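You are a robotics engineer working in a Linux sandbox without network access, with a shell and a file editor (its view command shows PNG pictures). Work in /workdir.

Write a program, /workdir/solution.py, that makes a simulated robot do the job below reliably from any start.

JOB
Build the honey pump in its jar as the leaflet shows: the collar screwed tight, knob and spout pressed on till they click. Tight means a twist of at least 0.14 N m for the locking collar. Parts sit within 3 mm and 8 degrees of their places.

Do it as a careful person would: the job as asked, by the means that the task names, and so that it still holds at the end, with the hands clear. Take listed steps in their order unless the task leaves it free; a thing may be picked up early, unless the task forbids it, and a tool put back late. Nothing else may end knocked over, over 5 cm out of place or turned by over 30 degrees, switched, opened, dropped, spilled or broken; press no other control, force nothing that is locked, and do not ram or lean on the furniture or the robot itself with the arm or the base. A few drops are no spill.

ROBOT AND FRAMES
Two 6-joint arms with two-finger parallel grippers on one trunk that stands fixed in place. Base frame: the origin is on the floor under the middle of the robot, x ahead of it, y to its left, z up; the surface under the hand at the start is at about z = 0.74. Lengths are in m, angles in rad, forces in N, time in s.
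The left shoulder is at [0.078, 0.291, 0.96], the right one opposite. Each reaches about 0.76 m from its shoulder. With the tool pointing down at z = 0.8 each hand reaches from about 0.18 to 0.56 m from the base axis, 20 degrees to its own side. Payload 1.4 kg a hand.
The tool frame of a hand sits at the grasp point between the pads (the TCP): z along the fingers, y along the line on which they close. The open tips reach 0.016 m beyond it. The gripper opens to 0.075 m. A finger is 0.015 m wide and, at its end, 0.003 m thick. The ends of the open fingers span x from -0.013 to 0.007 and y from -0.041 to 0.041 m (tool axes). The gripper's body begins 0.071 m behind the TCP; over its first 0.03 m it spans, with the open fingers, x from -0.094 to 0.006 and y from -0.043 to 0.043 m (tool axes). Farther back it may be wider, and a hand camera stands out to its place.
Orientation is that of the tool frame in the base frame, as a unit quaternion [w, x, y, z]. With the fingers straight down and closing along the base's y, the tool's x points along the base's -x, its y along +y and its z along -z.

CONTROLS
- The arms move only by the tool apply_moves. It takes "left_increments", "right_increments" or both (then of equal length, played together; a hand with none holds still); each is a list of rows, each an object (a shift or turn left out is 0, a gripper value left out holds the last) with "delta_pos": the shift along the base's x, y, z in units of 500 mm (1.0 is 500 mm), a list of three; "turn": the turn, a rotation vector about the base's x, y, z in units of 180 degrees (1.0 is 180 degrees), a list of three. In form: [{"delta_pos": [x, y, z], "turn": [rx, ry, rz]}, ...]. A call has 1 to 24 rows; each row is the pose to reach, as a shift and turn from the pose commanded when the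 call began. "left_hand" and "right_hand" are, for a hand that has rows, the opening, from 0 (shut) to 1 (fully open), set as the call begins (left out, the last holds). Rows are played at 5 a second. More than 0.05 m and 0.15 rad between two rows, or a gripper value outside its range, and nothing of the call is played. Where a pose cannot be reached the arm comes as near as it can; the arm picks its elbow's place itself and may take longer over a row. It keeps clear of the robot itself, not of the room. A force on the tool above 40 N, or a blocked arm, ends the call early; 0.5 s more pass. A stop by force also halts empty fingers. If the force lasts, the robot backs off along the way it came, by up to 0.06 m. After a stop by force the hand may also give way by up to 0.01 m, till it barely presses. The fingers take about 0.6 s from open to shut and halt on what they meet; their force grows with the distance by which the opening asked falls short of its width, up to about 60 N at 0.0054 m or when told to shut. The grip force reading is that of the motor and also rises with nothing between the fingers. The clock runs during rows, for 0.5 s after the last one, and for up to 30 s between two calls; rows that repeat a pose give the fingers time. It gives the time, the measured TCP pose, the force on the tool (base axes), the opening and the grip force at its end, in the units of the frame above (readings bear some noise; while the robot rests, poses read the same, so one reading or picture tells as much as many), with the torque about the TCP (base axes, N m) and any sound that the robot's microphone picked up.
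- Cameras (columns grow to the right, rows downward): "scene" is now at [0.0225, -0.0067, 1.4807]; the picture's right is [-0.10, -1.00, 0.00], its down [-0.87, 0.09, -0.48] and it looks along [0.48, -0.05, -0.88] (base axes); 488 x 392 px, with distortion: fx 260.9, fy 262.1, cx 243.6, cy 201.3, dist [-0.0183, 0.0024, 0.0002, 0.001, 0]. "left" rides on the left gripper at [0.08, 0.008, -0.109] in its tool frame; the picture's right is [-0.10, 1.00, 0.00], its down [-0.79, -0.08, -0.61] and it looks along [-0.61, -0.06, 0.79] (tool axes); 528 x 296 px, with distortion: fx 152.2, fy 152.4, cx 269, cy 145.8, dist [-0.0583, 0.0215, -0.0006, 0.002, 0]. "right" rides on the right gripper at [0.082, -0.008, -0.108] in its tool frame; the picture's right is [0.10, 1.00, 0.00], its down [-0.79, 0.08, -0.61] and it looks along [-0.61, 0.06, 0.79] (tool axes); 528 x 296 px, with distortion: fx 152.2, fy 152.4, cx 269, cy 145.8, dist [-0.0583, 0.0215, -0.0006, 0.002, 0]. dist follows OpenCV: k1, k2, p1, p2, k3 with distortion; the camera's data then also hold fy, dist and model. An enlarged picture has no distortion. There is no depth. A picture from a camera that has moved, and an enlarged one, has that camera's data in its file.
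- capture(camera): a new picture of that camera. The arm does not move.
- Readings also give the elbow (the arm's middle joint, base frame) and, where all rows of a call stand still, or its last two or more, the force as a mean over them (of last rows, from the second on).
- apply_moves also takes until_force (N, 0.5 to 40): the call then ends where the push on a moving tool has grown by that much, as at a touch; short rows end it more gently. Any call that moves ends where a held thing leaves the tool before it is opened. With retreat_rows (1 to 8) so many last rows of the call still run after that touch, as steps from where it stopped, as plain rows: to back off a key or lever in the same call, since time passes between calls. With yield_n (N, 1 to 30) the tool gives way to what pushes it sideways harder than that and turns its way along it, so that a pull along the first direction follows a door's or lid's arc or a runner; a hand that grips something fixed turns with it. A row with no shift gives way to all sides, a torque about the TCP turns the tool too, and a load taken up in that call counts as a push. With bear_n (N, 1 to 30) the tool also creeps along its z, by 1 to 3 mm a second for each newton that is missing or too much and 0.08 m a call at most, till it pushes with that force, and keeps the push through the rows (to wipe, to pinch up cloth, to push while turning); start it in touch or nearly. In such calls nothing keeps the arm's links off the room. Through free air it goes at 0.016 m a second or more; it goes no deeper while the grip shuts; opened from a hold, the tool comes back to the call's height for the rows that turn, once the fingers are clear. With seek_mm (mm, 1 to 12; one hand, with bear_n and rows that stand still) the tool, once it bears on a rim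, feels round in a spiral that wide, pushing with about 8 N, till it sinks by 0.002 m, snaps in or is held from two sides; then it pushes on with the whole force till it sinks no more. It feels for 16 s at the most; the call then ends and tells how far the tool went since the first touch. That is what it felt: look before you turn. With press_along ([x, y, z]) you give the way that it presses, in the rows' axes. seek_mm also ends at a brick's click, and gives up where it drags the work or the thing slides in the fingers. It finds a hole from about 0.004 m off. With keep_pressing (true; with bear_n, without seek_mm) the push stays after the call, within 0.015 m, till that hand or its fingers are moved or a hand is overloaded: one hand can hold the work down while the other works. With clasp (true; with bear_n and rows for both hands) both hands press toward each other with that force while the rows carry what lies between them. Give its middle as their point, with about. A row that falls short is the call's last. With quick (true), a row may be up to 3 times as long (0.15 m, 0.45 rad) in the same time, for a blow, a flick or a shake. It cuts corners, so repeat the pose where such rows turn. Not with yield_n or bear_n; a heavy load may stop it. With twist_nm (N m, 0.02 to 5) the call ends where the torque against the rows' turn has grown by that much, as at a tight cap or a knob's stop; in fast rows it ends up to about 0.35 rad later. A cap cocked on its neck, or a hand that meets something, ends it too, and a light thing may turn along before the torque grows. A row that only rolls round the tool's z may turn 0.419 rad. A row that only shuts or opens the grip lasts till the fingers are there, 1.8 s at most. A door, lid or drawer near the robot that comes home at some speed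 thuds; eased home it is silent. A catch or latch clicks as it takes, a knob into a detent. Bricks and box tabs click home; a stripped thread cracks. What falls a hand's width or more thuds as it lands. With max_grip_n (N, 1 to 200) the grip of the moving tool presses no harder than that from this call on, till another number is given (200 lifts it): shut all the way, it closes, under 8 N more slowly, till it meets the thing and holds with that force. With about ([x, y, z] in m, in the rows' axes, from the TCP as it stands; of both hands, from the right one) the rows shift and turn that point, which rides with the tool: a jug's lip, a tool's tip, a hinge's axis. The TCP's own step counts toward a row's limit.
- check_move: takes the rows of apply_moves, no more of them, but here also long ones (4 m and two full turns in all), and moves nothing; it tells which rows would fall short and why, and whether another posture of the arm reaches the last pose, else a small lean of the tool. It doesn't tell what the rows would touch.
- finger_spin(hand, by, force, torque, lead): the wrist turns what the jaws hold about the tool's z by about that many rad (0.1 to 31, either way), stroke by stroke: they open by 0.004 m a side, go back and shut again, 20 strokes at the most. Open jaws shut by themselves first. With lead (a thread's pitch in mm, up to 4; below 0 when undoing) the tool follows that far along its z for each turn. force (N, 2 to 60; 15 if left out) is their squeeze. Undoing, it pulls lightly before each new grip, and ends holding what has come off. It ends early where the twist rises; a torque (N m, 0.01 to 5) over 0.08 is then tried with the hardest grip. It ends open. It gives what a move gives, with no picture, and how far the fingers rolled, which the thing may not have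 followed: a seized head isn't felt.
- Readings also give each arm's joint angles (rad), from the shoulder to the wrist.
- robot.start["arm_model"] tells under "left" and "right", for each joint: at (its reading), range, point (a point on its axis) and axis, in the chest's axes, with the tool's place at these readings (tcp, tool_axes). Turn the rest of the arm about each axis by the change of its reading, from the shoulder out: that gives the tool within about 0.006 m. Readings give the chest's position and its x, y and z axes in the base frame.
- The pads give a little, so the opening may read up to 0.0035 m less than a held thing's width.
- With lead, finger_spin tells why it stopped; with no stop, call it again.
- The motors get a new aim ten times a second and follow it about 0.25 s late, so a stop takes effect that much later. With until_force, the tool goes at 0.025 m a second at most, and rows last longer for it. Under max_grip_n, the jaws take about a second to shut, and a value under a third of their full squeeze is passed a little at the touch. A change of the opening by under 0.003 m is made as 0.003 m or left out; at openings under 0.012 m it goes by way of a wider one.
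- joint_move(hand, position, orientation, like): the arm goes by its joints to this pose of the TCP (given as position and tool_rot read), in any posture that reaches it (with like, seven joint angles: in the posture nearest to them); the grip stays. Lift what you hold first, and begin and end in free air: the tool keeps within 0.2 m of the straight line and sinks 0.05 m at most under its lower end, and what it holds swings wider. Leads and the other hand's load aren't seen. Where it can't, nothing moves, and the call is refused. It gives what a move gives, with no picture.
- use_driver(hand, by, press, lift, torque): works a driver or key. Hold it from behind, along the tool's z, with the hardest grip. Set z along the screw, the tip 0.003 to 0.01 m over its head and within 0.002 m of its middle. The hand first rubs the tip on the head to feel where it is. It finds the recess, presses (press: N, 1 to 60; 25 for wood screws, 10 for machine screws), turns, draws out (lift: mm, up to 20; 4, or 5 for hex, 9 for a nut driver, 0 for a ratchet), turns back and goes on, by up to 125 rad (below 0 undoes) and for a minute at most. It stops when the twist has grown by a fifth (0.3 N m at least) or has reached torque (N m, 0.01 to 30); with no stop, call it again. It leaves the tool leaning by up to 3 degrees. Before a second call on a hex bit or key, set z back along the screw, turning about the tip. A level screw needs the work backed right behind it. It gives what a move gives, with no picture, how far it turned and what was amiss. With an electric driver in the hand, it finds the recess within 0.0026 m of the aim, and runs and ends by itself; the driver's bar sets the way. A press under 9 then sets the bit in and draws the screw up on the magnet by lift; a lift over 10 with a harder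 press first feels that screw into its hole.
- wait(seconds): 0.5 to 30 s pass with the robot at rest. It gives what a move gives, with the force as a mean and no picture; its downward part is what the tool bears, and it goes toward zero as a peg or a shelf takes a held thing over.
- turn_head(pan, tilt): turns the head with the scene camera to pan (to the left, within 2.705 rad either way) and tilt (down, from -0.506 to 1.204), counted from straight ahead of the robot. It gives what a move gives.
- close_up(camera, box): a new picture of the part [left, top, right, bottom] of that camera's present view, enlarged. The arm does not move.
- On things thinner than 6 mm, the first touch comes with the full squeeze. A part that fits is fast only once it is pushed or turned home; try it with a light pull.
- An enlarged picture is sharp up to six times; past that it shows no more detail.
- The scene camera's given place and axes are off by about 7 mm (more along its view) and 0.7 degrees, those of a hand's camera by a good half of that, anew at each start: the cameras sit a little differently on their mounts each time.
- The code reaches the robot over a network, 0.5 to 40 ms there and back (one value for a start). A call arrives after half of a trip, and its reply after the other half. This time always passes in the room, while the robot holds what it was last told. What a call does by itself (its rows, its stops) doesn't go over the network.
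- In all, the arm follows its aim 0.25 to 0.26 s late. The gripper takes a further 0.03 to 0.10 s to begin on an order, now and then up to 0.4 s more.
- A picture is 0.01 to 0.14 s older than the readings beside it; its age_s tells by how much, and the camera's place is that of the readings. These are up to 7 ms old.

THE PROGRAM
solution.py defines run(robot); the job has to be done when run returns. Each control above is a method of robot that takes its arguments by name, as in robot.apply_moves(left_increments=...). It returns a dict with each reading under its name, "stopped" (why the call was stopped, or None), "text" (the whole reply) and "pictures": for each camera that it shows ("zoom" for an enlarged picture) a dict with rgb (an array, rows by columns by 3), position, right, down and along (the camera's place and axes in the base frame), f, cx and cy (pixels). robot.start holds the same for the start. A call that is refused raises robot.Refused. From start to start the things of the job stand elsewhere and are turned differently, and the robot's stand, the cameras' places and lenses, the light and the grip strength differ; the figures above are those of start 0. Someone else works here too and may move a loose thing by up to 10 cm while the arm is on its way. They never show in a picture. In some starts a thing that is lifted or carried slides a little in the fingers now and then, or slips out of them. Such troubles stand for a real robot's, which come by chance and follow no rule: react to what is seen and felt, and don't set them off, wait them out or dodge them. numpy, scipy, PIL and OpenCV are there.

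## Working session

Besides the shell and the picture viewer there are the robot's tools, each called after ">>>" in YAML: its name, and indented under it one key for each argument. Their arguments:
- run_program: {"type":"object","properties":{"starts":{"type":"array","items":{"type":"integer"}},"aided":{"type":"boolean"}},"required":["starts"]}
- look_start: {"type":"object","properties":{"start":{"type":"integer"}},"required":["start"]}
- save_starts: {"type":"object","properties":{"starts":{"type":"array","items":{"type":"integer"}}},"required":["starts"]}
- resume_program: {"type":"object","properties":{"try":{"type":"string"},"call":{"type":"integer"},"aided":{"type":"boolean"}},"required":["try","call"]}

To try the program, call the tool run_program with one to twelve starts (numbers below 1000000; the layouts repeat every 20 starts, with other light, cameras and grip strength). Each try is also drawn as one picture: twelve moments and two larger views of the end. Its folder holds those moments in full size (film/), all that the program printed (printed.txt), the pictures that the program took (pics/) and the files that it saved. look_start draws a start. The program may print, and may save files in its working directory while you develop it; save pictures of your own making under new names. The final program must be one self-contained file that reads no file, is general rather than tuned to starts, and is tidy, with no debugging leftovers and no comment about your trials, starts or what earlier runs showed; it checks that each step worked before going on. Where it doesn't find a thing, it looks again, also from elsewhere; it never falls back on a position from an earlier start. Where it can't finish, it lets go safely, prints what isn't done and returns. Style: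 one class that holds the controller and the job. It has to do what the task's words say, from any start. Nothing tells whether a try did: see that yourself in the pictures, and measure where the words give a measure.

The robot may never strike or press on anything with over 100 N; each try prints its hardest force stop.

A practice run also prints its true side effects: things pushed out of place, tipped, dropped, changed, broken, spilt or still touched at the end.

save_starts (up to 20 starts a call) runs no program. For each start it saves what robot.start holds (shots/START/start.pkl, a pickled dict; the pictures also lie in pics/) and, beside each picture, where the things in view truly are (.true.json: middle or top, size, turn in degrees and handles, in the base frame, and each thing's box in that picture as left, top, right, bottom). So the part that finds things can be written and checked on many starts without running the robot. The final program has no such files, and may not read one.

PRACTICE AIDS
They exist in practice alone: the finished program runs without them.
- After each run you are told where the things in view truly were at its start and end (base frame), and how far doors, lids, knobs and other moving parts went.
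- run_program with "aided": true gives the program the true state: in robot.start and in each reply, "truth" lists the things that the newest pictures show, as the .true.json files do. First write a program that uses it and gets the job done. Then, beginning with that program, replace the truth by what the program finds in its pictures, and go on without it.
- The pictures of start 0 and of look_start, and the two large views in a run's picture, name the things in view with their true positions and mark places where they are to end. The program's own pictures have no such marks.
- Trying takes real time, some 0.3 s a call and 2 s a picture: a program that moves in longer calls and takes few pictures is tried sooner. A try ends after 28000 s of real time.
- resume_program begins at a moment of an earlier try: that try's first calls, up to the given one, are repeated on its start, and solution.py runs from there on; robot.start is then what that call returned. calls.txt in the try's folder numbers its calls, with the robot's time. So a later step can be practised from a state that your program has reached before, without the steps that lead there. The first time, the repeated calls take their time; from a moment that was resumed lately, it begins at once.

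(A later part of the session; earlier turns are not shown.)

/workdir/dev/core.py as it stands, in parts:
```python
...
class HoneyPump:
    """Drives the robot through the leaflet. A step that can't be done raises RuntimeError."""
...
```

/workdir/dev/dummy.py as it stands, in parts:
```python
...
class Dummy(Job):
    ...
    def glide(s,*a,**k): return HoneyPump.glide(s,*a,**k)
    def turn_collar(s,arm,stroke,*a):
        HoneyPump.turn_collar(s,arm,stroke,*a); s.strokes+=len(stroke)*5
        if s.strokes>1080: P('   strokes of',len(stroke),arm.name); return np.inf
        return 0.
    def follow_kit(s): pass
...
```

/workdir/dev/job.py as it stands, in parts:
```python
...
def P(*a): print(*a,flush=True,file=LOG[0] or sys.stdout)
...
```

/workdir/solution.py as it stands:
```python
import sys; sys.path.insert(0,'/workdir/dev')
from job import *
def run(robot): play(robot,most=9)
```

```bash
cd /workdir && cat src/g_control.py; cat dev/job.py; cat dev/dsum; cat build.py
```

```text
# ---------------------------------------------------------------- the controller and the job

class HoneyPump:
    """Drives the robot through the leaflet. A step that can't be done raises RuntimeError."""

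    def __init__(self, robot):
        self.robot = robot
        self.troubles = RuntimeError, ValueError, robot.Refused
        self.reply = robot.start
        self.arms = [self.make_arm(name, side) for name, side in SIDES.items()]
        self.scene = Record(name="scene", lens=robot.start["pictures"]["scene"], chain=None)
        self.fixtures = []
        self.parts = kit_parts()
        self.kit = Record(**{part.name.replace(" ", "_"): part for part in self.parts})
        self.chance = np.random.default_rng(0)
        self.clicked = self.swaying = False
        self.set_seats()

    def make_arm(self, name, side):
        lens, shoulder = self.reply["pictures"][name], pose((0.06, 0.3 * side, 0.96))
        told = self.told_tool(name)
        arm = Record(name=name, side=side, lens=lens, shoulder=shoulder, foot=shoulder, flaws=FLAW_MEAN,
                     doubt=np.diag(FLAW_SPREAD ** 2), flank=np.zeros(6), way=np.ones(6), part=None,
                     angles=joint_angles(inverse(shoulder) @ told), width=FULL_OPENING, placed=False, push=0.0,
                     mount=node(inverse(told) @ told_camera(lens), 4 * MM, 0.1 * DEG))
        arm.aim = arm.wanted = arm.angles
        arm.rest = joint_angles(tool_pose((0.19, 0.2 * side, 0.07), 0.8 * side, 0.15))
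        self.renew(arm)
        return arm

    # ---- readings

    def told_tool(self, name):
        turn = Rotation.from_quat(np.roll(self.reply[name + "_tool_rot"], -1))
        return pose(self.reply[name + "_position"], turn.as_matrix())

    def take(self, reply):
        self.reply = reply
        self.clicked |= re.search("heard:.*(snap|click)", reply["text"]) is not None
        for arm in self.arms:
            angles = joint_angles(inverse(arm.shoulder) @ self.told_tool(arm.name))
            moved = length(tool_at(angles)[:3, 3] - tool_at(arm.angles)[:3, 3]) > 0.15 * MM
            width, arm.width = arm.width, reply[arm.name + "_width"]
            if moved or abs(width - arm.width) > 0.15 * MM or np.abs(angles - arm.angles).max() > 0.004:
                self.swaying |= np.abs(angles - arm.angles).max() > 0.05
                note_travel(arm, angles)
                self.renew(arm)

    def renew(self, arm):
        """Gives the arm new nodes for where it is now; earlier views keep the ones that they saw."""
        tool, _, doubt = tool_doubt(arm)
        arm.tool = node(tool)
        arm.tool.weight = np.linalg.inv(doubt)
        arm.chain = arm.tool, arm.mount
        frames = true_links(arm, arm.angles)
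        pieces = [(arm.name + " finger", FINGER_SHAPES[side], arm.tool, node(pose(side * arm.width / 2 * Y)))
                  for side in (-1, 1)]
        pieces += [("palm", PALM, arm.tool), *[("limb", form, node(frames[k])) for k, form in LIMB_SHAPES.items()]]
        arm.things = [thing(*piece, margin=25 * MM) for piece in pieces]

    def other(self, arm):
        return self.arms[arm is self.arms[0]]

    def standing(self, *left_out):
        """The fixtures, and the parts that are known to lie or sit somewhere."""
        return self.fixtures + [thing(part.name, part.shape, *part.chain) for part in self.parts
                                if len(part.chain) == 1 and not any(part is item for item in left_out)]

    def carried(self, arm):
        return arm.things + [thing(part.name, part.shape, arm.tool, part.chain[1]) for part in [arm.part] if part]

    def held_pose(self, arm):
        return arm.tool.pose @ arm.part.chain[1].pose

    def part_with(self, arm):
        """Notes that the held part is no longer in the hand; gives it."""
        part, frame, arm.part = arm.part, self.held_pose(arm), None
        part.chain, part.over_pump = (node(frame, 3 * MM, 5 * DEG),), on_pump(frame)
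        return part

    def things(self):
        return self.standing() + self.carried(self.arms[0]) + self.carried(self.arms[1])

    # ---- moving

    def send(self, arm, aims, **options):
        """Plays joint aims as rows; tells whether all of them were played."""
        for first in range(0, len(aims), 24):
            start, tools = tool_at(arm.aim), tool_at(np.array(aims[first:first + 24]))
            rows = [{"delta_pos": ((tool - start)[:3, 3] / 0.5).tolist(),
                     "turn": (rotvec(tool[:3, :3] @ start[:3, :3].T) / np.pi).tolist()} for tool in tools]
            self.take(self.robot.apply_moves(**{arm.name + "_increments": rows}, **options))
            arm.aim = aims[first:first + 24][-1]
            halted = self.reply["stopped"] or "out of reach" in self.reply["text"] or "seek_mm" in options
            if halted:
                arm.push = 0.0
                self.jump(arm, arm.angles)
            if arm.part and arm.width < arm.part.width - 3 * MM:
                part = self.part_with(arm)
                part.chain = ()
                raise RuntimeError(f"the {part.name} slipped out of the fingers")
            if halted:
                return False
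        return True

    def jump(self, arm, angles):
        """A move by absolute pose, after which the robot's aim is known again."""
        arm.aim = arm.wanted = angles
        aim = np.clip(angles + yielding(arm, angles), JOINT_LOW, JOINT_HIGH)
        tool, side = arm.shoulder @ tool_at(aim), arm.side
        turn = np.roll(Rotation.from_matrix(tool[:3, :3]).as_quat(), 1)
        like = [-side * aim[0], aim[1], 0.0, aim[2], aim[3], np.pi / 2 + side * aim[4], -side * aim[5]]
        with contextlib.suppress(self.robot.Refused):
            self.take(self.robot.joint_move(hand=arm.name, position=tool[:3, 3].tolist(), orientation=turn.tolist(),
                                            like=list(map(float, like))))
            arm.aim = aim

    def drive(self, arm, route, pace=1.0, **options):
        """Follows joint angles, aiming ahead by what friction and load hold back; tells whether it got through."""
        if leeway(np.array(route)).min() < -0.12:
            raise RuntimeError(f"the {arm.name} arm can't reach that far")
        aims = [arm.aim]
        for there in route:
            way = np.where(np.abs(there - arm.wanted) > 1e-3, np.sign(there - arm.wanted), arm.way)
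            lead = way * FRICTION_LAG + yielding(arm, there)
            if (way != arm.way).any():
                aims += row_aims(aims[-1], arm.wanted + lead, 1.0)
            aims += row_aims(aims[-1], there + lead, pace)
            arm.wanted, arm.way = there, way
        return self.send(arm, aims[1:], **options)

    def line(self, arm, tool):
        """Joint angles along the straight line from where the tool was sent last to a pose."""
        start = true_links(arm, arm.wanted)[6]
        count = 1 + int(length(twist(start, tool) * (1, 1, 1, 0.1, 0.1, 0.1)) / (10 * MM))
        return [motor_angles(arm, between(start, tool, k / count)) for k in range(1, count + 1)]

    def glide(self, arm, tool, pace=0.25):
        return self.drive(arm, self.line(arm, tool), pace)

    def trim(self, arm, share):
        """The robot's aim drifts off the one that is reckoned here; a share of what the arm missed is put down to that."""
        arm.aim = arm.aim + share * np.clip(arm.angles - arm.wanted, -0.06, 0.06)

    def line_up(self, arm, tool, direction, within, point=(0, 0, 0)):
        """Brings a point of the tool to its place by short runs in a direction, since joints stick on small steps."""
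        for run in range(8):
            miss = carry(arm.tool.pose, point) - carry(tool, point)
            if length(np.cross(miss, direction)) < within and length(miss) < 2 * MM + within:
                return
            if run > 2 and miss @ direction < -6 * MM:
                raise RuntimeError(f"the {arm.name} hand has met something")
            self.trim(arm, 0.7 if length(miss) > 2 * MM else 0.35)
            goal, start = (motor_angles(arm, pose(-back * direction) @ tool) for back in (0, 8 * MM))
            way = np.where(goal > start, 1, -1)
            self.drive(arm, [start - 0.6 * way * FRICTION_LAG, *np.linspace(start, goal, 4)[1:]], 0.6)

    def gaps(self, arm, postures, things):
        """The room that the arm and its load have in each of these postures."""
        frames = true_links(arm, postures)
        gaps = [limb_room(frames, things), hand_room(frames[:, 6], arm.width, things)]
        if arm.part:
            gaps.append(clearance(frames[:, 6] @ arm.part.chain[1].pose, arm.part.beads, things))
        return np.min(gaps, 0)

    def find_route(self, arm, goal, strays, margin):
        """The shortest way through free air over some postures of raised arm and some stray ones, or None."""
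        things = self.standing() + self.carried(self.other(arm))
        ends = np.array([arm.angles, goal])
        room, tools = self.gaps(arm, ends, things) - 1.5 * MM, tool_at(ends)

        def clear(postures):
            from_ends = length(tool_at(postures)[:, None, :3, 3] - tools[:, :3, 3])
            return self.gaps(arm, postures, things) > np.minimum((room + margin * from_ends / 0.15).min(1), margin)
        upward = np.vstack([Z, *hoop(0.5, 1, count=6)[1:6 * bool(strays) + 1]])
        raised = pose(np.multiply.outer((0.03, 0.08, 0.14), upward)[:, :, None]) @ tools
        raised = joint_angles(raised).reshape(-1, 6)
        lifts = [end + (0, -up, out, (up - out) * keep, 0, 0) for end in (*ends, ends.mean(0))
                 for up, out in ((0.12, 0), (0.3, 0), (0.3, -0.25), (0.5, 0.3), (0.7, 0.2)) for keep in (0, 1)]
        stops = np.vstack([arm.rest, raised, lifts])
        stops = np.vstack([stops, self.chance.choice(stops, strays) + self.chance.normal(0, 0.15, (strays, 6))])
        stops = stops.clip(JOINT_LOW, JOINT_HIGH)
        stops = np.vstack([ends, stops[clear(stops)]])
        costs = length((stops[:, None] - stops) * (1, 1, 0.7, 0.4, 0.3, 0.2)) + 0.1
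        checked = {}
        while len(checked) < 150 + 3 * strays:
            total, before = dijkstra(costs, indices=0, return_predecessors=True)
            if not np.isfinite(total[1]):
                break
            order = [1]
            while order[0]:
                order.insert(0, before[order[0]])
            for a, b in zip(order, order[1:]):
                if (a, b) not in checked:
                    checked[a, b] = clear(np.linspace(stops[a], stops[b], 3 + int(costs[a, b] / 0.025))).all()
                if not checked[a, b]:
                    costs[a, b] = np.inf
                    break
            else:
                return stops[order[1:]]
        return None

    def follow(self, arm, goal, efforts=3):
        """Takes the arm to joint angles through free air; tells whether it got there."""
        for strays, margin, pace in ((0, 22 * MM, 1), (150, 22 * MM, 1), (150, 8 * MM, 0.4))[:efforts]:
            route = self.find_route(arm, goal, strays, margin)
            if route is not None:
                arrived = self.drive(arm, route, pace * (0.7 if arm.part else 1))
                self.trim(arm, 0.5 * arrived)
                return arrived
        return False

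    def park(self, arm):
        if np.abs(arm.angles - arm.rest).max() > 0.1:
            self.follow(arm, arm.rest)

    def travel(self, arm, tool):
        """Takes the tool to a pose, with the other arm out of its way."""
        self.park(self.other(arm))
        if not self.follow(arm, motor_angles(arm, tool)):
            raise RuntimeError(f"the {arm.name} arm did not get through")

    def set_fingers(self, arm, opening, force=200):
        opening = float(np.clip(opening / FULL_OPENING, 0, 1))
        self.drive(arm, [arm.wanted], max_grip_n=force, **{arm.name + "_hand": opening})
"""dev harness: logs the methods, saves overlays and states"""
import sys; sys.path.insert(0,'/workdir/dev')
from kit import *
import kit
SHOTS=[]; LOG=[None]
def truth_err(J,part):
    T=truth_of(J.layout); n=part.name.split()[-1]
    if n not in T or n=='ball' or 'jar' not in T or not part.chain: return ''
    o=np.array(T['jar']['centre'])*(1,1,0)+(0,0,.754); F=placed(part.chain)
    tilt=angle_between(F[:3,2],Z)/DEG; tt=T[n].get('tilt',0)
    if n in('ring','spring'): tilt=min(tilt,180-tilt); tt=min(tt,180-tt)
    return '%.1f/%.0f'%(length(carry(F,part.shape.middle)+o-T[n]['centre'])/MM,tilt-tt)
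def layout_of(): return int(os.getcwd().split('start')[-1].split('_')[0])%20
class Slim(pickle.Pickler):
    def persistent_id(s,o): return 'T' if isinstance(o,np.ndarray) and o.dtype==np.float32 and o.ndim==3 and o.shape[2]==3 and o.shape[0]>200 else None
class Fat(pickle.Unpickler):
    def persistent_load(s,pid): return None
def load(path):
    J,n=Fat(open('/workdir/runs/'+path+'.pkl','rb')).load(); T={}
    for p in J.parts:
        for v in p.views:
            if v.tensor is None:
                if id(v.rgb) not in T: T[id(v.rgb)]=make_view(dict(rgb=v.rgb,f=1,cx=0,cy=0,position=Z,right=X,down=Y,along=Z)).tensor
                v.tensor=T[id(v.rgb)]
    return J,n
def save_state(J,name):
    r,t=J.robot,J.troubles; J.robot=J.troubles=None
    with open(name+'.pkl','wb') as f: Slim(f).dump((J,r.n))
    J.robot,J.troubles=r,t; P(f'== state {name} at call {r.n}')
def desc(t): return 'tilt %.0f head %.0f'%(angle_between(t[:3,2],-Z)/DEG,np.arctan2(t[1,2],t[0,2])/DEG)
def P(*a): print(*a,flush=True,file=LOG[0] or sys.stdout)
def where(part):
    if not part.chain: return 'nowhere'
    F=placed(part.chain); return f"{(F[:3,3]/MM).round(1)} {(rotvec(F[:3,:3])/DEG).round(1) if not part.round else (F[:3,2]).round(2)}"
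LAST={}
def recorded(name):
    f=getattr(core,name)
    def g(*a,**k):
        r=f(*a,**k); LAST[name]=a,r
        if name=='best_fit': a[0].score=r[0]
        if name=='colours': LAST['cols']=LAST.get('cols',[])[-1:]+[(a,r)]
        if name=='lock_on': LAST['locked']=r
        return r
    setattr(core,name,g)
for n in 'agreement best_fit colours fit lock_on'.split(): recorded(n)
class Job(HoneyPump):
    verbose=1
    def tag(s): return f'[{s.robot.n}]'
    def shot(s,views,text,names=None):
        for k,v in enumerate(views):
            im=draw(v,1,rad=.55,text=f'{s.robot.n} {text}' if not k else '',names=names)
            views[k]=v; SHOTS.append(cv2.resize(im,(round(im.shape[1]*296/im.shape[0]),296)))
        os.makedirs('s',exist_ok=True); cv2.imwrite(f's/{s.robot.n:04d}.jpg',np.hstack(SHOTS),[1,90]); SHOTS.clear()
    def take(s,reply):
        super().take(reply)
        extra=[l[:170] for l in reply['text'].split('\n') if not l.startswith(('time_s','left_','right_','chest','head pan','left joints','right joints','stops so far'))]
        if extra: P(s.tag(),'!!',extra,[a.angles.round(2) for a in s.arms] if 'reach' in reply['text'] else '')
    def persist(s,step,*a):
        name=step.__name__+('_'+a[0].name.replace(' ','_') if a else ''); s.finished=getattr(s,'finished',[])
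        if name in s.finished: return True
        def logged(*a):
            try: step(*a)
            except Exception as e:
                tb=traceback.extract_tb(e.__traceback__)
                P(s.tag(),'TROUBLE',name,repr(e)[:200],' < '.join(f.name for f in tb[::-1] if f.filename.endswith('core.py')))
                if not isinstance(e,RuntimeError): P(traceback.format_exc())
                s.trouble_count=getattr(s,'trouble_count',0)+1
                if s.trouble_count>s.most_troubles: raise KeyError('too many troubles')
                raise
        ok=super().persist(logged,*a)
        P(s.tag(),'DONE' if ok else 'FAILED',name,'t=%.0f'%s.reply['time_s'])
        if ok:
            s.finished.append(name)
            if name!='find_kit': save_state(s,name.replace('install_',''))
        return ok
    def survey(s,views):
        V=super().survey(views)
        P(s.tag(),'survey',len(V),' | '.join(f'{p.name[:4]} {p.score:.2f} {truth_err(s,p) or bool(p.chain)}' for p in s.parts if not p.done and len(p.chain)<2))
        mont([draw(v,1,rad=.6) for v in V[-8:]],f'survey{s.robot.n}.png',4,1); return V
    def confirm(s,arm,part,afresh=False):
        was=placed(part.chain); r=super().confirm(arm,part,afresh)
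        if on_pump(was): return r
        (V,_),(ag,_)=LAST['agreement']; sc=support(part,placed(V[0].things[-1].chain),clues(showing(V,part)[0]))
        P(s.tag(),'confirm',part.name,arm.name,'%.2f'%sc,'agree %.2f'%ag,truth_err(s,part),mm(twist(was,placed(part.chain))) if r else 'GONE')
        s.shot(V,f'{part.name} {sc:.2f}'); return r
    def plan_pick(s,part):
        t=time.process_time(); r=super().plan_pick(part); P(s.tag(),'plan',part.name,r.arm.name,np.round([r.cost,r.risk],2),'w %.1f'%(r.width/MM),desc(placed(part.chain)@r.grip@r.skew),'SKEW%.0f'%(length(rotvec(r.skew[:3,:3]))/DEG)*bool(not r.along),'at',where(part),'%.0fs'%(time.process_time()-t)); return r
    def plan_drag(s,part,limit):
        t=time.process_time(); r=super().plan_drag(part,limit); P(s.tag(),'plan_drag',r and (r[0].name,desc(r[1]),(r[2]/MM).round()),'%.0fs'%(time.process_time()-t)); return r
    def set_down(s,arm,*a):
        part=arm.part; r=super().set_down(arm,*a); P(s.tag(),'set_down',r,where(part),a[2:]); return r
    def put(s,arm,turn,depth):
        P(s.tag(),'put',arm.part.name,arm.name,desc(s.tool_over(arm,arm.part.seat.gates[0],turn,0)),depth/MM,'cost %.1f'%s.seat_costs(arm,arm.part,s.holding(arm)).min())
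        h=super().put(arm,turn,depth); P(s.tag(),'  in, offset',(s.offset(arm,arm.part.seat.gates[-1],turn)/MM).round(1),'helpers',len(h)); return h
    def line_up(s,arm,tool,direction,within,point=(0,0,0)):
        e=lambda: ((carry(arm.tool.pose,point)-carry(tool,point))/MM).round(1)
        n=s.robot.n; m0=e()
        try: super().line_up(arm,tool,direction,within,point)
        finally:
            if s.verbose and s.robot.n>n: P(s.tag(),'  line_up',s.robot.n-n,m0,'->',e())
    def watch(s,part,frame,hands):
        r=super().watch(part,frame,hands); (V,_),(ag,_)=LAST['agreement']
        P(s.tag(),'watch',part.name,'%.2f'%ag,where(part),np.round([agreement([v],part.name)[0] for v in V],2)); s.shot(V,'watch '+part.name); return r
    def peer(s,part):
        LAST['cols']=[]; r=super().peer(part)
        if len(LAST['cols'])==2:
            ((v,a),A),(_,B)=LAST['cols']
            P(s.tag(),'peer',part.name,r,'n',len(a),'spot %.0f rim %.0f ratio %.2f'%(A.mean(),B.mean(),A.mean()/B.mean()))
            s.shot([v],'peer '+part.name,names=['x'])
        else: P(s.tag(),'peer',part.name,'NO POSTURE')
        return r
    def look(s,arm,around,radius):
        LAST['locked']=None; was=arm.tool.pose; sd=np.sqrt(np.diag(np.linalg.inv(arm.tool.weight))); V=super().look(arm,around,radius)
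        d=twist(was,arm.tool.pose); a=[kit_agreement([v]) for v in V]; n=sum(agreement(V[:1],k)[1] for k in LANDMARKS)
        if s.verbose>1 or a[0]<.45 or length(d[:3])>5*MM or LAST['locked']: P(s.tag(),'  look',arm.name,'LOCK %.2f'%LAST['locked'] if LAST['locked'] is not None else '',desc(was),'moved',mm(d),'sd %.1f %.2f'%(length(sd[:3])/MM,length(sd[3:])/DEG),'kit %.2f %.2f n %d'%(*a,n),arm.angles.round(2))
        return V
    def follow_kit(s):
        was=s.scene.chain[0]; super().follow_kit()
        if s.scene.chain[0] is not was: P(s.tag(),'KIT MOVED',mm(twist(np.eye(4),s.scene.chain[0].prior@inverse(was.prior))))
    def find_route(s,arm,goal,strays,margin):
        t=time.process_time(); r=super().find_route(arm,goal,strays,margin); t=time.process_time()-t
        if strays: P(s.tag(),'   route',arm.name,margin,r is not None,'%.1fs'%t,arm.angles.round(2),goal.round(2),(s.gaps(arm,np.array([arm.angles,goal]),s.standing())/MM).round())
        return r
    def turn_collar(s,arm,stroke,*a,**k):
        v,s.verbose=s.verbose,0
        try: r=super().turn_collar(arm,stroke,*a,**k)
        finally: s.verbose=v
        P(s.tag(),"  stroke",arm.name,len(stroke) if len(a[1])==1 else 9,r); return r
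    def glide(s,arm,tool,*a,**k):
        r=super().glide(arm,tool,*a,**k)
        if s.verbose>1 or not r or arm.push: P(s.tag(),'  glide',arm.push,((arm.tool.pose-tool)[:3,3]/MM).round(1),'F',s.reply[arm.name+'_wrist_force'],s.reply[arm.name+'_ft_torque'])
        return r
    def grasp(s,arm,width,*a):
        s.widths=[]
        try: super().grasp(arm,width,*a)
        finally:
            if s.verbose: P(s.tag(),'  grasp %.1f ->'%(width/MM),np.round(s.widths,1),'%.0fN'%s.reply[arm.name+'_grasp_force'])
    def set_fingers(s,arm,*a):
        super().set_fingers(arm,*a); s.widths=getattr(s,'widths',[])[-4:]+[arm.width/MM]
    def measure(s,arm,around,radius,helpers=(),hosts=()):
        held=arm.part.chain[1]; was=held.pose; F0=s.held_pose(arm); H=[placed(h.chain) for h in hosts]; super().measure(arm,around,radius,helpers,hosts); V=LAST['fit'][0][0]; V=V[1::2]+V[-1:]
        d=held.pose@inverse(was); F=s.held_pose(arm)
        P(s.tag(),'measure',arm.part.name,'slip',mm(twist(np.eye(4),d)),'at',(F[:3,3]/MM).round(1),(F[:2,2]/DEG).round(1),'agree',np.round([agreement([v],arm.part.name)[0] for v in V],2),*[f'host {where(h)}' for h in hosts if h.chain])
        s.shot(V,'measure '+arm.part.name)
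def resume(robot,path):
    spy=Spy(robot); J,spy.n=load(path); J.robot=spy; J.troubles=RuntimeError,ValueError,robot.Refused
    refresh(J); J.reply=robot.start; return spy,J
def refresh(J):
    for p,q in zip(J.parts,kit_parts()):
        for k,v in vars(q).items():
            if k not in('chain','views','done','guesses','over_pump','tried') or not hasattr(p,k): setattr(p,k,v)
    J.set_seats(); J.trouble_count=0; J.swaying=False
def offline(path):
    J,n=load(path); J.robot=Record(n=n); refresh(J); return J
def near(J,arm,q,w=None,within=.06):
    f=true_links(arm,q); w=arm.width if w is None else w
    for it in J.standing():
        it=Record(**{**vars(it),'margin':0})
        r=[min(clearance(f[6]@pose(s*w/2*Y),FINGER_BEADS[s],[it],.1) for s in(-1,1)),clearance(f[6],PALM_BEADS,[it],.1)]+[clearance(f[k],b,[it],.1) for k,b in LIMB_BEADS.items()]
        if min(r)<within: print('   ',it.name,(np.array(r)/MM).round())
def play(robot,state=None,references=False,most=6,verbose=1,last=1e9,cls=None):
    t0=time.time(); LOG[0]=open('log.txt','w')
    if state: spy,J=resume(robot,state)
    else: spy=Spy(robot); J=(cls or Job)(spy); J.layout=layout_of()
    spy.last=last
    if not isinstance(robot,Replay): spy.record()
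    J.references,J.most_troubles,J.verbose=references,most,verbose
    try: J.build()
    except Exception as e: P(traceback.format_exc()); print('CRASH',repr(e))
    import resource; print('real %.0f cpu %.0f mem %.0f'%(time.time()-t0,time.process_time(),resource.getrusage(0).ru_maxrss/1e3))
class Only(Job):
    """builds only the named parts, fakes the others, and fetches the last one"""
    names=('body','lid','collar')
    def build(s):
        s.persist(s.find_kit); s.persist(s.find_parts)
        for p in s.parts:
            if p.name==s.names[-1]: s.persist(s.bring,p); P('FETCHED',bool(s.holder(p))); return
            if p.name in s.names:
                if not s.persist(s.install,p): return
            elif not p.done:
                if p.chain: s.fixtures.append(thing('left over',p.shape,*p.chain))
                p.chain=() if p.seat.shades else (node(s.rest_pose(p)),); p.done=True
#!/bin/bash
for L in "$@"; do echo "== $L $(tail -1 /tmp/dummy$L.txt | cut -c1-50)"; grep -h "plan\|set_down\|TROUBLE\|route\|LEEWAY\|press\|peer \[\]\|Error" /tmp/dummy$L.txt | sed 's/  */ /g; s/\[ /[/g; s/(np.float64(inf),)//' | awk '!(/TROUBLE/ && seen++>0)' | grep -v "plan.*\[[0-3]\.[0-9]* *[0-9.]* *\]" | cut -c1-125; done
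import glob,sys
src=''.join(open(f).read() for f in sorted(glob.glob('/workdir/src/*.py')))
open('/workdir/dev/core.py','w').write(src)
if len(sys.argv)>1 and sys.argv[1]=='final': open('/workdir/solution.py','w').write(src)
print(src.count('\n'),'lines; longest',max(map(len,src.split('\n'))))
```

```bash
cd /workdir/dev && export OMP_NUM_THREADS=1 OPENBLAS_NUM_THREADS=1 && python3 - <<'E'
s=open('dummy.py').read()
s=s.replace("""    def turn_collar(s,arm,stroke,*a):
        HoneyPump.turn_collar(s,arm,stroke,*a); s.strokes+=len(stroke)*5
        if s.strokes>1080: P('   strokes of',len(stroke),arm.name); return np.inf
        return 0.""","""    def turn_collar(s,arm,stroke,*a,**k):
        HoneyPump.turn_collar(s,arm,stroke,*a,**k); s.strokes+=len(stroke)*5
        if s.strokes>1080: P('   strokes of',len(stroke),arm.name); return .6
        return 0.""")
open('dummy.py','w').write(s)
E
cd /workdir && python3 build.py
cd dev && (timeout 560 python3 dummy.py 5 6 17 > /tmp/d1.out 2>&1 & timeout 560 python3 dummy.py 1 2 13 > /tmp/d2.out 2>&1; wait); cat /tmp/d1.out /tmp/d2.out; ./dsum 5 6 17 1 2 13; cat wrapper.py; cmp wrapper.py ../solution.py
```

```text
2119 lines; longest 123
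The pump is built.
5 real 33 sim 573 mem 172
The pump is built.
6 real 40 sim 641 mem 186
The pump is built.
17 real 29 sim 689 mem 186
The pump is built.
1 real 46 sim 641 mem 184
The pump is built.
2 real 43 sim 640 mem 184
The pump is built.
13 real 52 sim 619 mem 199
== 5 [292] DONE install_spout t=0
[90] plan lid right [10.12 0.77] w 48.8 tilt 37 head 0 at [34.4 -175.2 0. ] [0. 0. 0.] 1s
[102] set_down True [-136. -56. -1.] [0. -0. 0.] 
[104] plan lid left [4.21 0.72] w 48.8 tilt 45 head -0 at [-136. -56. -1.] [0. -0. 0.] 0s
[229] plan ring right [5.28 2.31] w 23.6 tilt 45 head 48 at [-94.9 -288.2 -14. ] [-0. -0. 1.] 1s
 press lever 82 most push 33 [-0.42 0.76 1. 0.86 0.07 -0.14]
[261] plan spout left [13.46 1.11] w 25.0 tilt 45 head -57 at [-130. -180.2 15.6] [-36.8 123.7 -94.7] 7s
[275] set_down True [-161.4 0. 14.6] [-23.3 132. -101.1] 
[276] plan spout right [7.5 1.85] w 25.0 tilt 30 head 110 at [-161.4 0. 14.6] [-23.3 132. -101.1] 7s
 press lever 178 most push 28 [0.34 0.99 1.24 0. 1.15 -0.61]
== 6 [322] DONE install_spout t=0
[103] plan lid right [9. 0.66] w 48.8 tilt 31 head -41 at [46.6 -225.6 0. ] [0. -0. 138.8] 1s
[115] set_down True [16. -192. -1.] [-0. -0. -140.] 
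[136] plan collar right [22.91 8.5 ] w 42.3 tilt 25 head 60 SKEW25 at [86.3 -56.6 0. ] [0. 0. 1.] 10s
[136] plan_drag ('right', 'tilt 54 head 70', array([-31., -116., 0.])) 3s
 press lever 52 most push 33 [0.48 0.74 1. 1.01 0.03 -0.04]
[293] plan spout right [12.45 0.83] w 25.0 tilt 22 head -73 at [-178.1 -120.5 6.4] [-74.9 -103.2 78.8] 6s
[305] set_down True [-161.4 -16. 14.6] [-23.3 132. -101.1] 
[306] plan spout right [6.05 1.03] w 25.0 tilt 38 head 110 at [-161.4 -16. 14.6] [-23.3 132. -101.1] 0s
 press lever 140 most push 24 [0.09 0.77 1.45 0.71 1.17 -1.33]
== 17 [339] DONE install_spout t=0
[104] plan lid right [24.07 0.87] w 9.5 tilt 45 head -43 at [65.2 -205.5 0. ] [-0. -0. -133.] 1s
[116] set_down True [16. -192. -1.] [-0. -0. -140.] 
[117] plan lid right [17.45 0.76] w 48.8 tilt 39 head 40 at [16. -192. -1.] [-0. -0. -140.] 1s
[129] set_down True [28. -240. -1.] [0. 0. 140.] 
[130] plan lid right [13.55 0.99] w 9.5 tilt 37 head 50 at [28. -240. -1.] [0. 0. 140.] 1s
[142] set_down True [32. -180. -1.] [0. -0. 60.] 
[143] plan lid right [5.08 1.26] w 48.8 tilt 53 head 60 at [32. -180. -1.] [0. -0. 60.] 0s
[162] plan collar left [inf inf] w 42.3 tilt 180 head 9 at [100.3 -57.5 0. ] [0. -0. 1.] 7s
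[162] plan_drag ('right', 'tilt 67 head 50', array([-40., -69., 0.])) 2s
[292] plan ring right [4.19 1.36] w 23.6 tilt 37 head -14 at [-113.5 -151. 11. ] [-0. 0. -1.] 1s
[308] plan knob right [4.91 0.79] w 38.0 tilt 45 head 45 at [-143. 49. 0.] [0. 0. 1.] 0s
 press lever 139 most push 28 [0.43 0.75 1.14 0.48 -0.11 0.13]
[324] plan spout right [13.25 4.93] w 25.0 tilt 24 head -52 at [-205.4 -146.6 -1.9] [-69.9 39. -63.7] 5s
 press lever 191 most push 24 [0.05 0.94 1.5 -0.47 1.24 -0.38]
== 1 [318] DONE install_spout t=0
[7] plan body left [7.23 0.65] w 31.6 tilt 60 head -4 at [105.3 168.5 0. ] [-0. 0. 161.4] 5s
[20] set_down True [-108. 16. -1.] [0. -0. 80.] 
[29] route right 0.022 False 1.9s [0.31 0.33 2.03 0.1 0.88 -0.75] [0.56 0.46 1.6 0.11 -0.47 0.31] [21. 24.]
[29] route right 0.008 True 0.5s [0.31 0.33 2.03 0.1 0.88 -0.75] [0.56 0.46 1.6 0.11 -0.47 0.31] [21. 24.]
[122] plan lid right [11.32 1.5 ] w 9.5 tilt 30 head -87 at [-18. -227.2 0. ] [-0. -0. -177.2] 1s
[129] route right 0.022 True 0.0s [0.06 0.77 1.38 1. -0.53 1.58] [-0.04 1.1 0.78 0.92 0.41 -0.84] [14. 20.]
[135] set_down True [28. -180. -1.] [0. -0. -40.] 
[136] plan lid right [4.46 1. ] w 48.8 tilt 45 head -40 at [28. -180. -1.] [0. -0. -40.] 0s
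[273] plan knob right [4.07 1.18] w 38.0 tilt 24 head 63 at [-174.9 44.6 -0.6] [-0.5 0.04 0.87] 0s
 press lever 82 most push 33 [0.43 0.81 0.92 0.89 0.06 -0.08]
[290] plan spout right [12.54 0.7 ] w 25.0 tilt 0 head -161 at [-174.8 -164.8 15.6] [-89.8 64. -49. ] 6s
[302] set_down True [-161.4 -4. 14.6] [-23.3 132. -101.1] 
[303] plan spout right [6.24 1.11] w 25.0 tilt 38 head 110 at [-161.4 -4. 14.6] [-23.3 132. -101.1] 6s
 press lever 139 most push 24 [0.08 0.98 1.05 0.91 1.18 -1.36]
== 2 [316] DONE install_spout t=0
[61] plan spring left [5.61 1.3 ] w 22.0 tilt 38 head -3 at [116. 195. -3.] [1. -0.02 0. ] 1s
[95] plan lid right [11.08 1.18] w 9.5 tilt 45 head -26 at [73.9 -213.3 0. ] [0. 0. 63.8] 1s
[108] set_down True [-140. -120. -1.] [0. -0. 60.] 
[109] plan lid right [4.73 0.78] w 48.8 tilt 53 head 60 at [-140. -120. -1.] [0. -0. 60.] 0s
[128] plan collar left [inf inf] w 42.3 tilt 180 head 155 at [140.8 -21.5 -14. ] [-0. 0. 1.] 9s
[128] plan_drag ('right', 'tilt 55 head 38', array([-0., -120., 0.])) 1s
[253] plan ring right [4.37 2.02] w 23.6 tilt 45 head -0 at [-40.8 -232.1 11. ] [0. 0. -1.] 1s
[269] plan knob left [5.18 1.45] w 38.0 tilt 27 head -64 at [-172.6 17.1 -3.6] [-0.62 -0.07 0.78] 0s
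 press lever 110 most push 32 [-0.52 0.73 1.09 0.68 0.15 -0.21]
[287] plan spout right [13.22 0.78] w 25.0 tilt 37 head 18 at [-96.6 -47.6 15.6] [-89.3 65. -49.8] 6s
[300] set_down True [-86.6 -132. 14.6] [-103.9 -18.3 14. ] 
[301] plan spout right [6.86 1.44] w 25.0 tilt 27 head -36 at [-86.6 -132. 14.6] [-103.9 -18.3 14. ] 6s
 press lever 205 most push 19 [0.27 0.86 1.73 -0.78 1.03 -0.21]
== 13 [315] DONE install_spout t=0
[9] plan body left [17.43 3.2 ] w 24.5 tilt 75 head -54 at [136.4 271.4 5.2] [-106.5 -34.9 -106.5] 6s
[21] set_down True [88. 232. -1.] [0. 0. 180.] 
[22] plan body left [7.4 0.78] w 31.6 tilt 60 head 15 at [88. 232. -1.] [0. 0. 180.] 6s
[34] set_down True [-128. 160. -1.] [0. -0. 80.] 
[127] plan lid right [6.64 2.69] w 48.8 tilt 30 head -91 at [69.7 -189.1 0. ] [-0. -0. -90.8] 0s
 press lever 51 most push 33 [0.29 0.56 1.3 0.9 -0.01 0.03]
[286] plan spout right [12.85 0.78] w 25.0 tilt 6 head 10 at [-180.2 17.1 5.9] [-79.5 -91. 62.3] 5s
[298] set_down True [-152.6 56. 14.6] [-23.3 -132. 101.1] 
[299] plan spout right [7.2 1.31] w 25.0 tilt 53 head 70 at [-152.6 56. 14.6] [-23.3 -132. 101.1] 5s
 press lever 163 most push 20 [-0.17 0.96 1.22 1.18 0.9 1.3 ]
import sys; sys.path.insert(0,'/workdir/dev')
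from job import *
def run(robot): play(robot,most=9)
```

>>> run_program:
  starts: [125,126,137,101,100,122,124,133]

```text
start 125: the program ran to its end; ended at 1208 s after 940 calls; force stops 0; side effects: none; picture: runs/060_start125/film.png
truly, at the start (base frame, m): pump body middle [0.618, 0.223, 0.81], turned 170.0 degrees; valve ball middle [0.44, 0.27, 0.768], turned -90.0 degrees; valve ball middle [0.44, 0.18, 0.768], turned -90.0 degrees; pump plunger middle [0.467, 0.233, 0.796], turned -36.0 degrees; jar lid middle [0.6, -0.11, 0.768], turned -90.0 degrees; portion ring middle [0.47, -0.222, 0.745], turned -41.0 degrees; locking collar middle [0.386, -0.206, 0.76], turned -30.0 degrees; pump knob middle [0.407, 0.131, 0.766], turned -49.0 degrees; pump spout middle [0.475, -0.106, 0.766], turned -57.0 degrees; pump board middle [0.535, 0.065, 0.77], turned -90.0 degrees; honey jar middle [0.565, 0.065, 0.799], turned -90.0 degrees
truly, at the end (base frame, m): pump body middle [0.566, 0.065, 0.814], turned -90.0 degrees; pump plunger middle [0.566, 0.084, 0.879], turned -48.0 degrees; jar lid middle [0.567, 0.065, 0.858], turned -90.0 degrees; portion ring middle [0.566, 0.085, 0.88], turned -45.0 degrees; locking collar middle [0.566, 0.085, 0.861], turned 7.0 degrees; pump knob middle [0.566, 0.084, 0.924], turned -38.0 degrees; pump spout middle [0.529, 0.046, 0.876], turned -101.0 degrees; green staff t-shirt middle [0.55, -0.355, 0.784], its own corners (two of the hem, then the upper outer ends) [[0.454, -0.373, 0.742], [0.565, -0.339, 0.741], [0.456, -0.453, 0.749], [0.474, -0.293, 0.741]], the middle of its top edge [0.656, -0.386, 0.746], 12% lying open; folded green t-shirt middle [0.555, -0.694, 0.769], turned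 -89.0 degrees
Trouble: the fingers missed the part.
Trouble: the spout has not clicked.
The pump is built.
real 2018 cpu 176 mem 800

start 126: the program ran to its end; ended at 1263 s after 929 calls; force stops 0; side effects: none; picture: runs/060_start126/film.png
truly, at the start (base frame, m): pump body middle [0.613, 0.1, 0.81], turned 26.0 degrees; valve ball middle [0.39, 0.12, 0.768], turned -90.0 degrees; valve ball middle [0.39, 0.03, 0.768], turned -90.0 degrees; pump spring middle [0.425, 0.157, 0.781], turned 116.0 degrees; pump plunger middle [0.538, 0.154, 0.796], turned 150.0 degrees; jar lid middle [0.562, -0.31, 0.768], turned 48.0 degrees; portion ring middle [0.423, -0.215, 0.759], turned 116.0 degrees; pump knob middle [0.376, -0.022, 0.766], turned 75.0 degrees; pump spout middle [0.341, -0.245, 0.76], turned -176.0 degrees; honey jar middle [0.515, -0.085, 0.799], turned -90.0 degrees; pump board middle [0.485, -0.085, 0.77], turned -90.0 degrees
truly, at the end (base frame, m): pump body middle [0.515, -0.085, 0.814], turned -92.0 degrees; pump plunger middle [0.516, -0.065, 0.879], turned 123.0 degrees; jar lid middle [0.515, -0.084, 0.858], turned -90.0 degrees; portion ring middle [0.516, -0.065, 0.88], turned 119.0 degrees; locking collar middle [0.516, -0.065, 0.861], turned 39.0 degrees; pump knob middle [0.516, -0.065, 0.924], turned 55.0 degrees; pump spout middle [0.477, -0.11, 0.876], turned -91.0 degrees; green staff t-shirt middle [0.5, -0.505, 0.784], its own corners (two of the hem, then the upper outer ends) [[0.404, -0.523, 0.742], [0.515, -0.489, 0.741], [0.406, -0.603, 0.749], [0.424, -0.443, 0.741]], the middle of its top edge [0.606, -0.535, 0.746], 12% lying open
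The pump is built.
real 1903 cpu 195 mem 932

start 137: the program ran to its end; ended at 2288 s after 1632 calls; force stops 0; side effects: none; picture: runs/060_start137/film.png
truly, at the start (base frame, m): pump body middle [0.635, 0.134, 0.81], turned -19.0 degrees; valve ball middle [0.49, 0.12, 0.768], turned -90.0 degrees; valve ball middle [0.49, 0.03, 0.768], turned -90.0 degrees; pump spring middle [0.507, 0.088, 0.781], turned -6.0 degrees; pump plunger middle [0.431, 0.158, 0.782], turned -89.0 degrees; jar lid middle [0.68, -0.29, 0.768], turned 137.0 degrees; portion ring middle [0.502, -0.236, 0.759], turned 96.0 degrees; locking collar middle [0.715, -0.143, 0.767], turned -151.0 degrees; pump knob middle [0.472, -0.036, 0.766], turned -31.0 degrees; pump spout middle [0.41, -0.193, 0.75], turned 171.0 degrees; green staff t-shirt middle [0.6, -0.505, 0.784], its own corners (two of the hem, then the upper outer ends) [[0.504, -0.523, 0.742], [0.615, -0.489, 0.741], [0.506, -0.603, 0.749], [0.524, -0.443, 0.741]], the middle of its top edge [0.706, -0.535, 0.746], 12% lying open
truly, at the end (base frame, m): pump body middle [0.615, -0.084, 0.814], turned -91.0 degrees; pump plunger middle [0.616, -0.064, 0.879], turned -124.0 degrees; jar lid middle [0.616, -0.085, 0.858], turned -90.0 degrees; portion ring middle [0.616, -0.064, 0.88], turned 125.0 degrees; locking collar middle [0.616, -0.064, 0.861], turned -133.0 degrees; pump knob middle [0.806, 0.049, 0.752], turned -20.0 degrees; pump spout middle [0.41, -0.193, 0.75], turned 171.0 degrees; green staff t-shirt middle [0.6, -0.505, 0.784], its own corners (two of the hem, then the upper outer ends) [[0.504, -0.523, 0.742], [0.615, -0.489, 0.741], [0.506, -0.603, 0.749], [0.524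, -0.443, 0.741]], the middle of its top edge [0.706, -0.535, 0.746], 12% lying open
Trouble: the knob has not clicked.
Trouble: the knob has not clicked.
Trouble: the knob has not clicked.
Trouble: the knob is not home.
Trouble: the knob was not found.
Trouble: the knob was not found.
Trouble: the knob was not found.
Trouble: the knob was not found.
Not done: fit the knob, fit the spout
real 3357 cpu 349 mem 764

start 101: the program ran to its end; ended at 1358 s after 1006 calls; force stops 0; side effects: none; picture: runs/060_start101/film.png
truly, at the start (base frame, m): pump body middle [0.669, 0.083, 0.81], turned 71.0 degrees; valve ball middle [0.44, 0.12, 0.768], turned -90.0 degrees; valve ball middle [0.44, 0.03, 0.768], turned -90.0 degrees; pump spring middle [0.477, 0.053, 0.781], turned 21.0 degrees; pump plunger middle [0.496, 0.197, 0.782], turned 69.0 degrees; jar lid middle [0.547, -0.312, 0.768], turned 93.0 degrees; portion ring middle [0.381, -0.305, 0.745], turned 59.0 degrees; locking collar middle [0.45, -0.331, 0.767], turned -20.0 degrees; pump knob middle [0.385, -0.04, 0.761], turned -153.0 degrees; pump spout middle [0.392, -0.21, 0.766], turned 19.0 degrees; honey jar middle [0.565, -0.085, 0.799], turned -90.0 degrees; pump board middle [0.535, -0.085, 0.77], turned -90.0 degrees
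truly, at the end (base frame, m): pump body middle [0.565, -0.084, 0.814], turned -92.0 degrees; pump plunger middle [0.566, -0.064, 0.879], turned 42.0 degrees; jar lid middle [0.565, -0.084, 0.858], turned -91.0 degrees; portion ring middle [0.566, -0.064, 0.88], turned 89.0 degrees; locking collar middle [0.566, -0.064, 0.861], turned 21.0 degrees; pump knob middle [0.566, -0.064, 0.924], turned 82.0 degrees; pump spout middle [0.527, -0.11, 0.876], turned -91.0 degrees; green staff t-shirt middle [0.55, -0.505, 0.784], its own corners (two of the hem, then the upper outer ends) [[0.455, -0.522, 0.742], [0.565, -0.489, 0.741], [0.456, -0.603, 0.749], [0.474, -0.443, 0.741]], the middle of its top edge [0.656, -0.535, 0.746], 12% lying open
Trouble: the collar slipped out of the fingers.
The pump is built.
real 1985 cpu 201 mem 827

start 100: the program ran to its end; ended at 1040 s after 807 calls; force stops 0; side effects: none; picture: runs/060_start100/film.png
truly, at the start (base frame, m): pump body middle [0.565, 0.084, 0.81], turned 104.0 degrees; valve ball middle [0.34, 0.17, 0.768], turned -90.0 degrees; valve ball middle [0.34, 0.08, 0.768], turned -90.0 degrees; pump spring middle [0.398, 0.25, 0.767], turned -44.0 degrees; pump plunger middle [0.459, 0.147, 0.796], turned -19.0 degrees; jar lid middle [0.53, -0.26, 0.768], turned -83.0 degrees; portion ring middle [0.316, -0.119, 0.759], turned 73.0 degrees; locking collar middle [0.426, -0.319, 0.761], turned 44.0 degrees; pump knob middle [0.573, -0.069, 0.766], turned 153.0 degrees; pump spout middle [0.281, 0.003, 0.757], turned 167.0 degrees; honey jar middle [0.465, -0.035, 0.799], turned -90.0 degrees; pump board middle [0.435, -0.035, 0.77], turned -90.0 degrees; green staff t-shirt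 middle [0.45, -0.455, 0.784], its own corners (two of the hem, then the upper outer ends) [[0.354, -0.473, 0.742], [0.465, -0.439, 0.741], [0.356, -0.553, 0.749], [0.374, -0.393, 0.741]], the middle of its top edge [0.556, -0.485, 0.746], 12% lying open
truly, at the end (base frame, m): pump body middle [0.465, -0.035, 0.814], turned -90.0 degrees; pump plunger middle [0.465, -0.015, 0.879], turned -37.0 degrees; jar lid middle [0.465, -0.034, 0.858], turned -90.0 degrees; portion ring middle [0.465, -0.015, 0.88], turned 40.0 degrees; locking collar middle [0.465, -0.015, 0.861], turned 151.0 degrees; pump knob middle [0.465, -0.015, 0.924], turned 149.0 degrees; pump spout middle [0.428, -0.06, 0.876], turned -92.0 degrees; green staff t-shirt middle [0.45, -0.455, 0.784], its own corners (two of the hem, then the upper outer ends) [[0.354, -0.473, 0.742], [0.465, -0.439, 0.741], [0.356, -0.553, 0.749], [0.374, -0.393, 0.741]], the middle of its top edge [0.556, -0.485, 0.746], 12% lying open; folded green t-shirt middle [0.455, -0.794, 0.769], turned -89.0 degrees
The pump is built.
real 1708 cpu 151 mem 807

start 122: the program ran to its end; ended at 1751 s after 1258 calls; force stops 0; side effects: none; picture: runs/060_start122/film.png
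truly, at the start (base frame, m): pump body middle [0.559, 0.221, 0.81], turned -114.0 degrees; valve ball middle [0.44, 0.22, 0.768], turned -90.0 degrees; valve ball middle [0.44, 0.13, 0.768], turned -90.0 degrees; pump spring middle [0.705, 0.209, 0.751], turned -91.0 degrees; pump plunger middle [0.403, 0.265, 0.796], turned -58.0 degrees; jar lid middle [0.639, -0.198, 0.768], turned -26.0 degrees; portion ring middle [0.524, -0.216, 0.759], turned -84.0 degrees; locking collar middle [0.705, -0.007, 0.753], turned -107.0 degrees; pump knob middle [0.385, 0.033, 0.761], turned -26.0 degrees; pump spout middle [0.471, 0.006, 0.766], turned 18.0 degrees; green staff t-shirt middle [0.55, -0.405, 0.784], its own corners (two of the hem, then the upper outer ends) [[0.454, -0.423, 0.742], [0.565, -0.389, 0.741], [0.456, -0.503, 0.749], [0.474, -0.343, 0.741]], the middle of its top edge [0.656, -0.435, 0.746], 12% lying open; honey jar middle [0.565, 0.015, 0.799], turned -90.0 degrees; pump board middle [0.535, 0.015, 0.77], turned -90.0 degrees
truly, at the end (base frame, m): pump body middle [0.565, 0.014, 0.814], turned -91.0 degrees; pump plunger middle [0.566, 0.033, 0.879], turned -129.0 degrees; jar lid middle [0.566, 0.014, 0.858], turned -91.0 degrees; portion ring middle [0.566, 0.033, 0.88], turned -41.0 degrees; locking collar middle [0.566, 0.034, 0.861], turned -94.0 degrees; pump knob middle [0.566, 0.034, 0.924], turned 66.0 degrees; pump spout middle [0.528, -0.01, 0.876], turned -93.0 degrees; green staff t-shirt middle [0.55, -0.405, 0.784], its own corners (two of the hem, then the upper outer ends) [[0.454, -0.423, 0.742], [0.565, -0.389, 0.741], [0.456, -0.503, 0.749], [0.474, -0.343, 0.741]], the middle of its top edge [0.656, -0.435, 0.746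], 12% lying open
Trouble: the left hand has met something.
Trouble: the left hand has met something.
Trouble: the left hand has met something.
Trouble: the spring slipped out of the fingers.
Trouble: the spout slipped out of the fingers.
The pump is built.
real 2654 cpu 289 mem 807

start 124: the program ran to its end; ended at 1104 s after 844 calls; force stops 0; side effects: none; picture: runs/060_start124/film.png
truly, at the start (base frame, m): pump body middle [0.695, 0.123, 0.759], turned 128.0 degrees; valve ball middle [0.39, 0.07, 0.768], turned -90.0 degrees; valve ball middle [0.39, -0.02, 0.768], turned -90.0 degrees; pump spring middle [0.427, 0.047, 0.781], turned -79.0 degrees; pump plunger middle [0.55, -0.032, 0.796], turned -107.0 degrees; jar lid middle [0.55, -0.31, 0.768], turned -90.0 degrees; portion ring middle [0.325, -0.159, 0.745], turned 28.0 degrees; locking collar middle [0.641, -0.246, 0.761], turned 117.0 degrees; pump knob middle [0.371, -0.097, 0.766], turned 16.0 degrees; pump spout middle [0.438, -0.345, 0.766], turned 122.0 degrees; honey jar middle [0.515, -0.135, 0.799], turned -90.0 degrees; pump board middle [0.485, -0.135, 0.77], turned -90.0 degrees
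truly, at the end (base frame, m): pump body middle [0.515, -0.135, 0.814], turned -92.0 degrees; pump plunger middle [0.516, -0.115, 0.879], turned -104.0 degrees; jar lid middle [0.515, -0.134, 0.858], turned -90.0 degrees; portion ring middle [0.515, -0.115, 0.88], turned 13.0 degrees; locking collar middle [0.516, -0.115, 0.861], turned 155.0 degrees; pump knob middle [0.516, -0.115, 0.924], turned 31.0 degrees; pump spout middle [0.477, -0.16, 0.876], turned -91.0 degrees; green staff t-shirt middle [0.5, -0.555, 0.784], its own corners (two of the hem, then the upper outer ends) [[0.404, -0.573, 0.742], [0.515, -0.539, 0.741], [0.406, -0.653, 0.749], [0.424, -0.493, 0.741]], the middle of its top edge [0.606, -0.585, 0.746], 12% lying open
The pump is built.
real 1633 cpu 172 mem 795

start 133: the program ran to its end; ended at 1309 s after 966 calls; force stops 0; side effects: none; picture: runs/060_start133/film.png
truly, at the start (base frame, m): pump body middle [0.696, 0.119, 0.759], turned 126.0 degrees; valve ball middle [0.39, 0.02, 0.768], turned -90.0 degrees; valve ball middle [0.39, -0.07, 0.768], turned -90.0 degrees; pump spring middle [0.498, -0.05, 0.781], turned 58.0 degrees; pump plunger middle [0.421, 0.057, 0.796], turned 142.0 degrees; jar lid middle [0.585, -0.374, 0.768], turned 179.0 degrees; portion ring middle [0.483, -0.464, 0.752], turned -63.0 degrees; locking collar middle [0.451, -0.338, 0.767], turned -125.0 degrees; pump knob middle [0.329, -0.128, 0.759], turned -45.0 degrees; pump spout middle [0.328, -0.207, 0.754], turned -173.0 degrees; honey jar middle [0.515, -0.185, 0.799], turned -90.0 degrees; pump board middle [0.485, -0.185, 0.77], turned -90.0 degrees
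truly, at the end (base frame, m): pump body middle [0.515, -0.184, 0.814], turned -92.0 degrees; pump plunger middle [0.516, -0.164, 0.879], turned 95.0 degrees; jar lid middle [0.515, -0.184, 0.858], turned -91.0 degrees; portion ring middle [0.516, -0.165, 0.88], turned 15.0 degrees; locking collar middle [0.516, -0.164, 0.861], turned -89.0 degrees; pump knob middle [0.516, -0.164, 0.924], turned -165.0 degrees; pump spout middle [0.477, -0.208, 0.876], turned -93.0 degrees; green staff t-shirt middle [0.5, -0.605, 0.784], its own corners (two of the hem, then the upper outer ends) [[0.404, -0.623, 0.742], [0.515, -0.589, 0.741], [0.406, -0.703, 0.749], [0.424, -0.543, 0.741]], the middle of its top edge [0.606, -0.635, 0.746], 12% lying open
Trouble: the right hand has met something.
The pump is built.
real 2129 cpu 197 mem 813
```

```bash
cd /workdir
grep -n "TROUBLE\|stroke" runs/060_start137/log.txt | cut -c1-200 | head -60; cat lg
```

```text
183:[814]   stroke right 19 -0.01
184:[819]   stroke right 19 0.06
185:[824]   stroke right 19 0.06
186:[829]   stroke right 19 0.07
187:[834]   stroke right 19 0.01
188:[839]   stroke right 19 0.06
189:[844]   stroke right 19 0.03
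190:[849]   stroke right 19 0.06
191:[854]   stroke right 19 0.02
192:[859]   stroke right 19 0.07
193:[864]   stroke right 19 0.02
194:[869]   stroke right 19 0.22
195:[876]   stroke right 9 0.83
236:[1021] TROUBLE install_knob RuntimeError('the knob has not clicked') install
247:[1060] TROUBLE install_knob RuntimeError('the knob has not clicked') install
257:[1091] TROUBLE install_knob RuntimeError('the knob has not clicked') install
268:[1123] TROUBLE install_knob RuntimeError('the knob is not home') leave < install
276:[1251] TROUBLE install_knob RuntimeError('the knob was not found') locate < bring < install
283:[1378] TROUBLE install_knob RuntimeError('the knob was not found') locate < bring < install
290:[1505] TROUBLE install_knob RuntimeError('the knob was not found') locate < bring < install
297:[1632] TROUBLE install_knob RuntimeError('the knob was not found') locate < bring < install
#!/bin/bash
# lg RUN from to : log lines between two calls
awk -v a=$2 -v b=$3 '/^\[[0-9]+\]/{n=substr($1,2,length($1)-2)+0} n>=a&&n<=b' runs/$1/log.txt | grep -v "stops so far: [0-9]*'\] $\|== state\|^  \|^$" | sed 's/  */ /g; s/\[ /[/g; s/ \]/]/g' | cut -c1-${4:-190}
```

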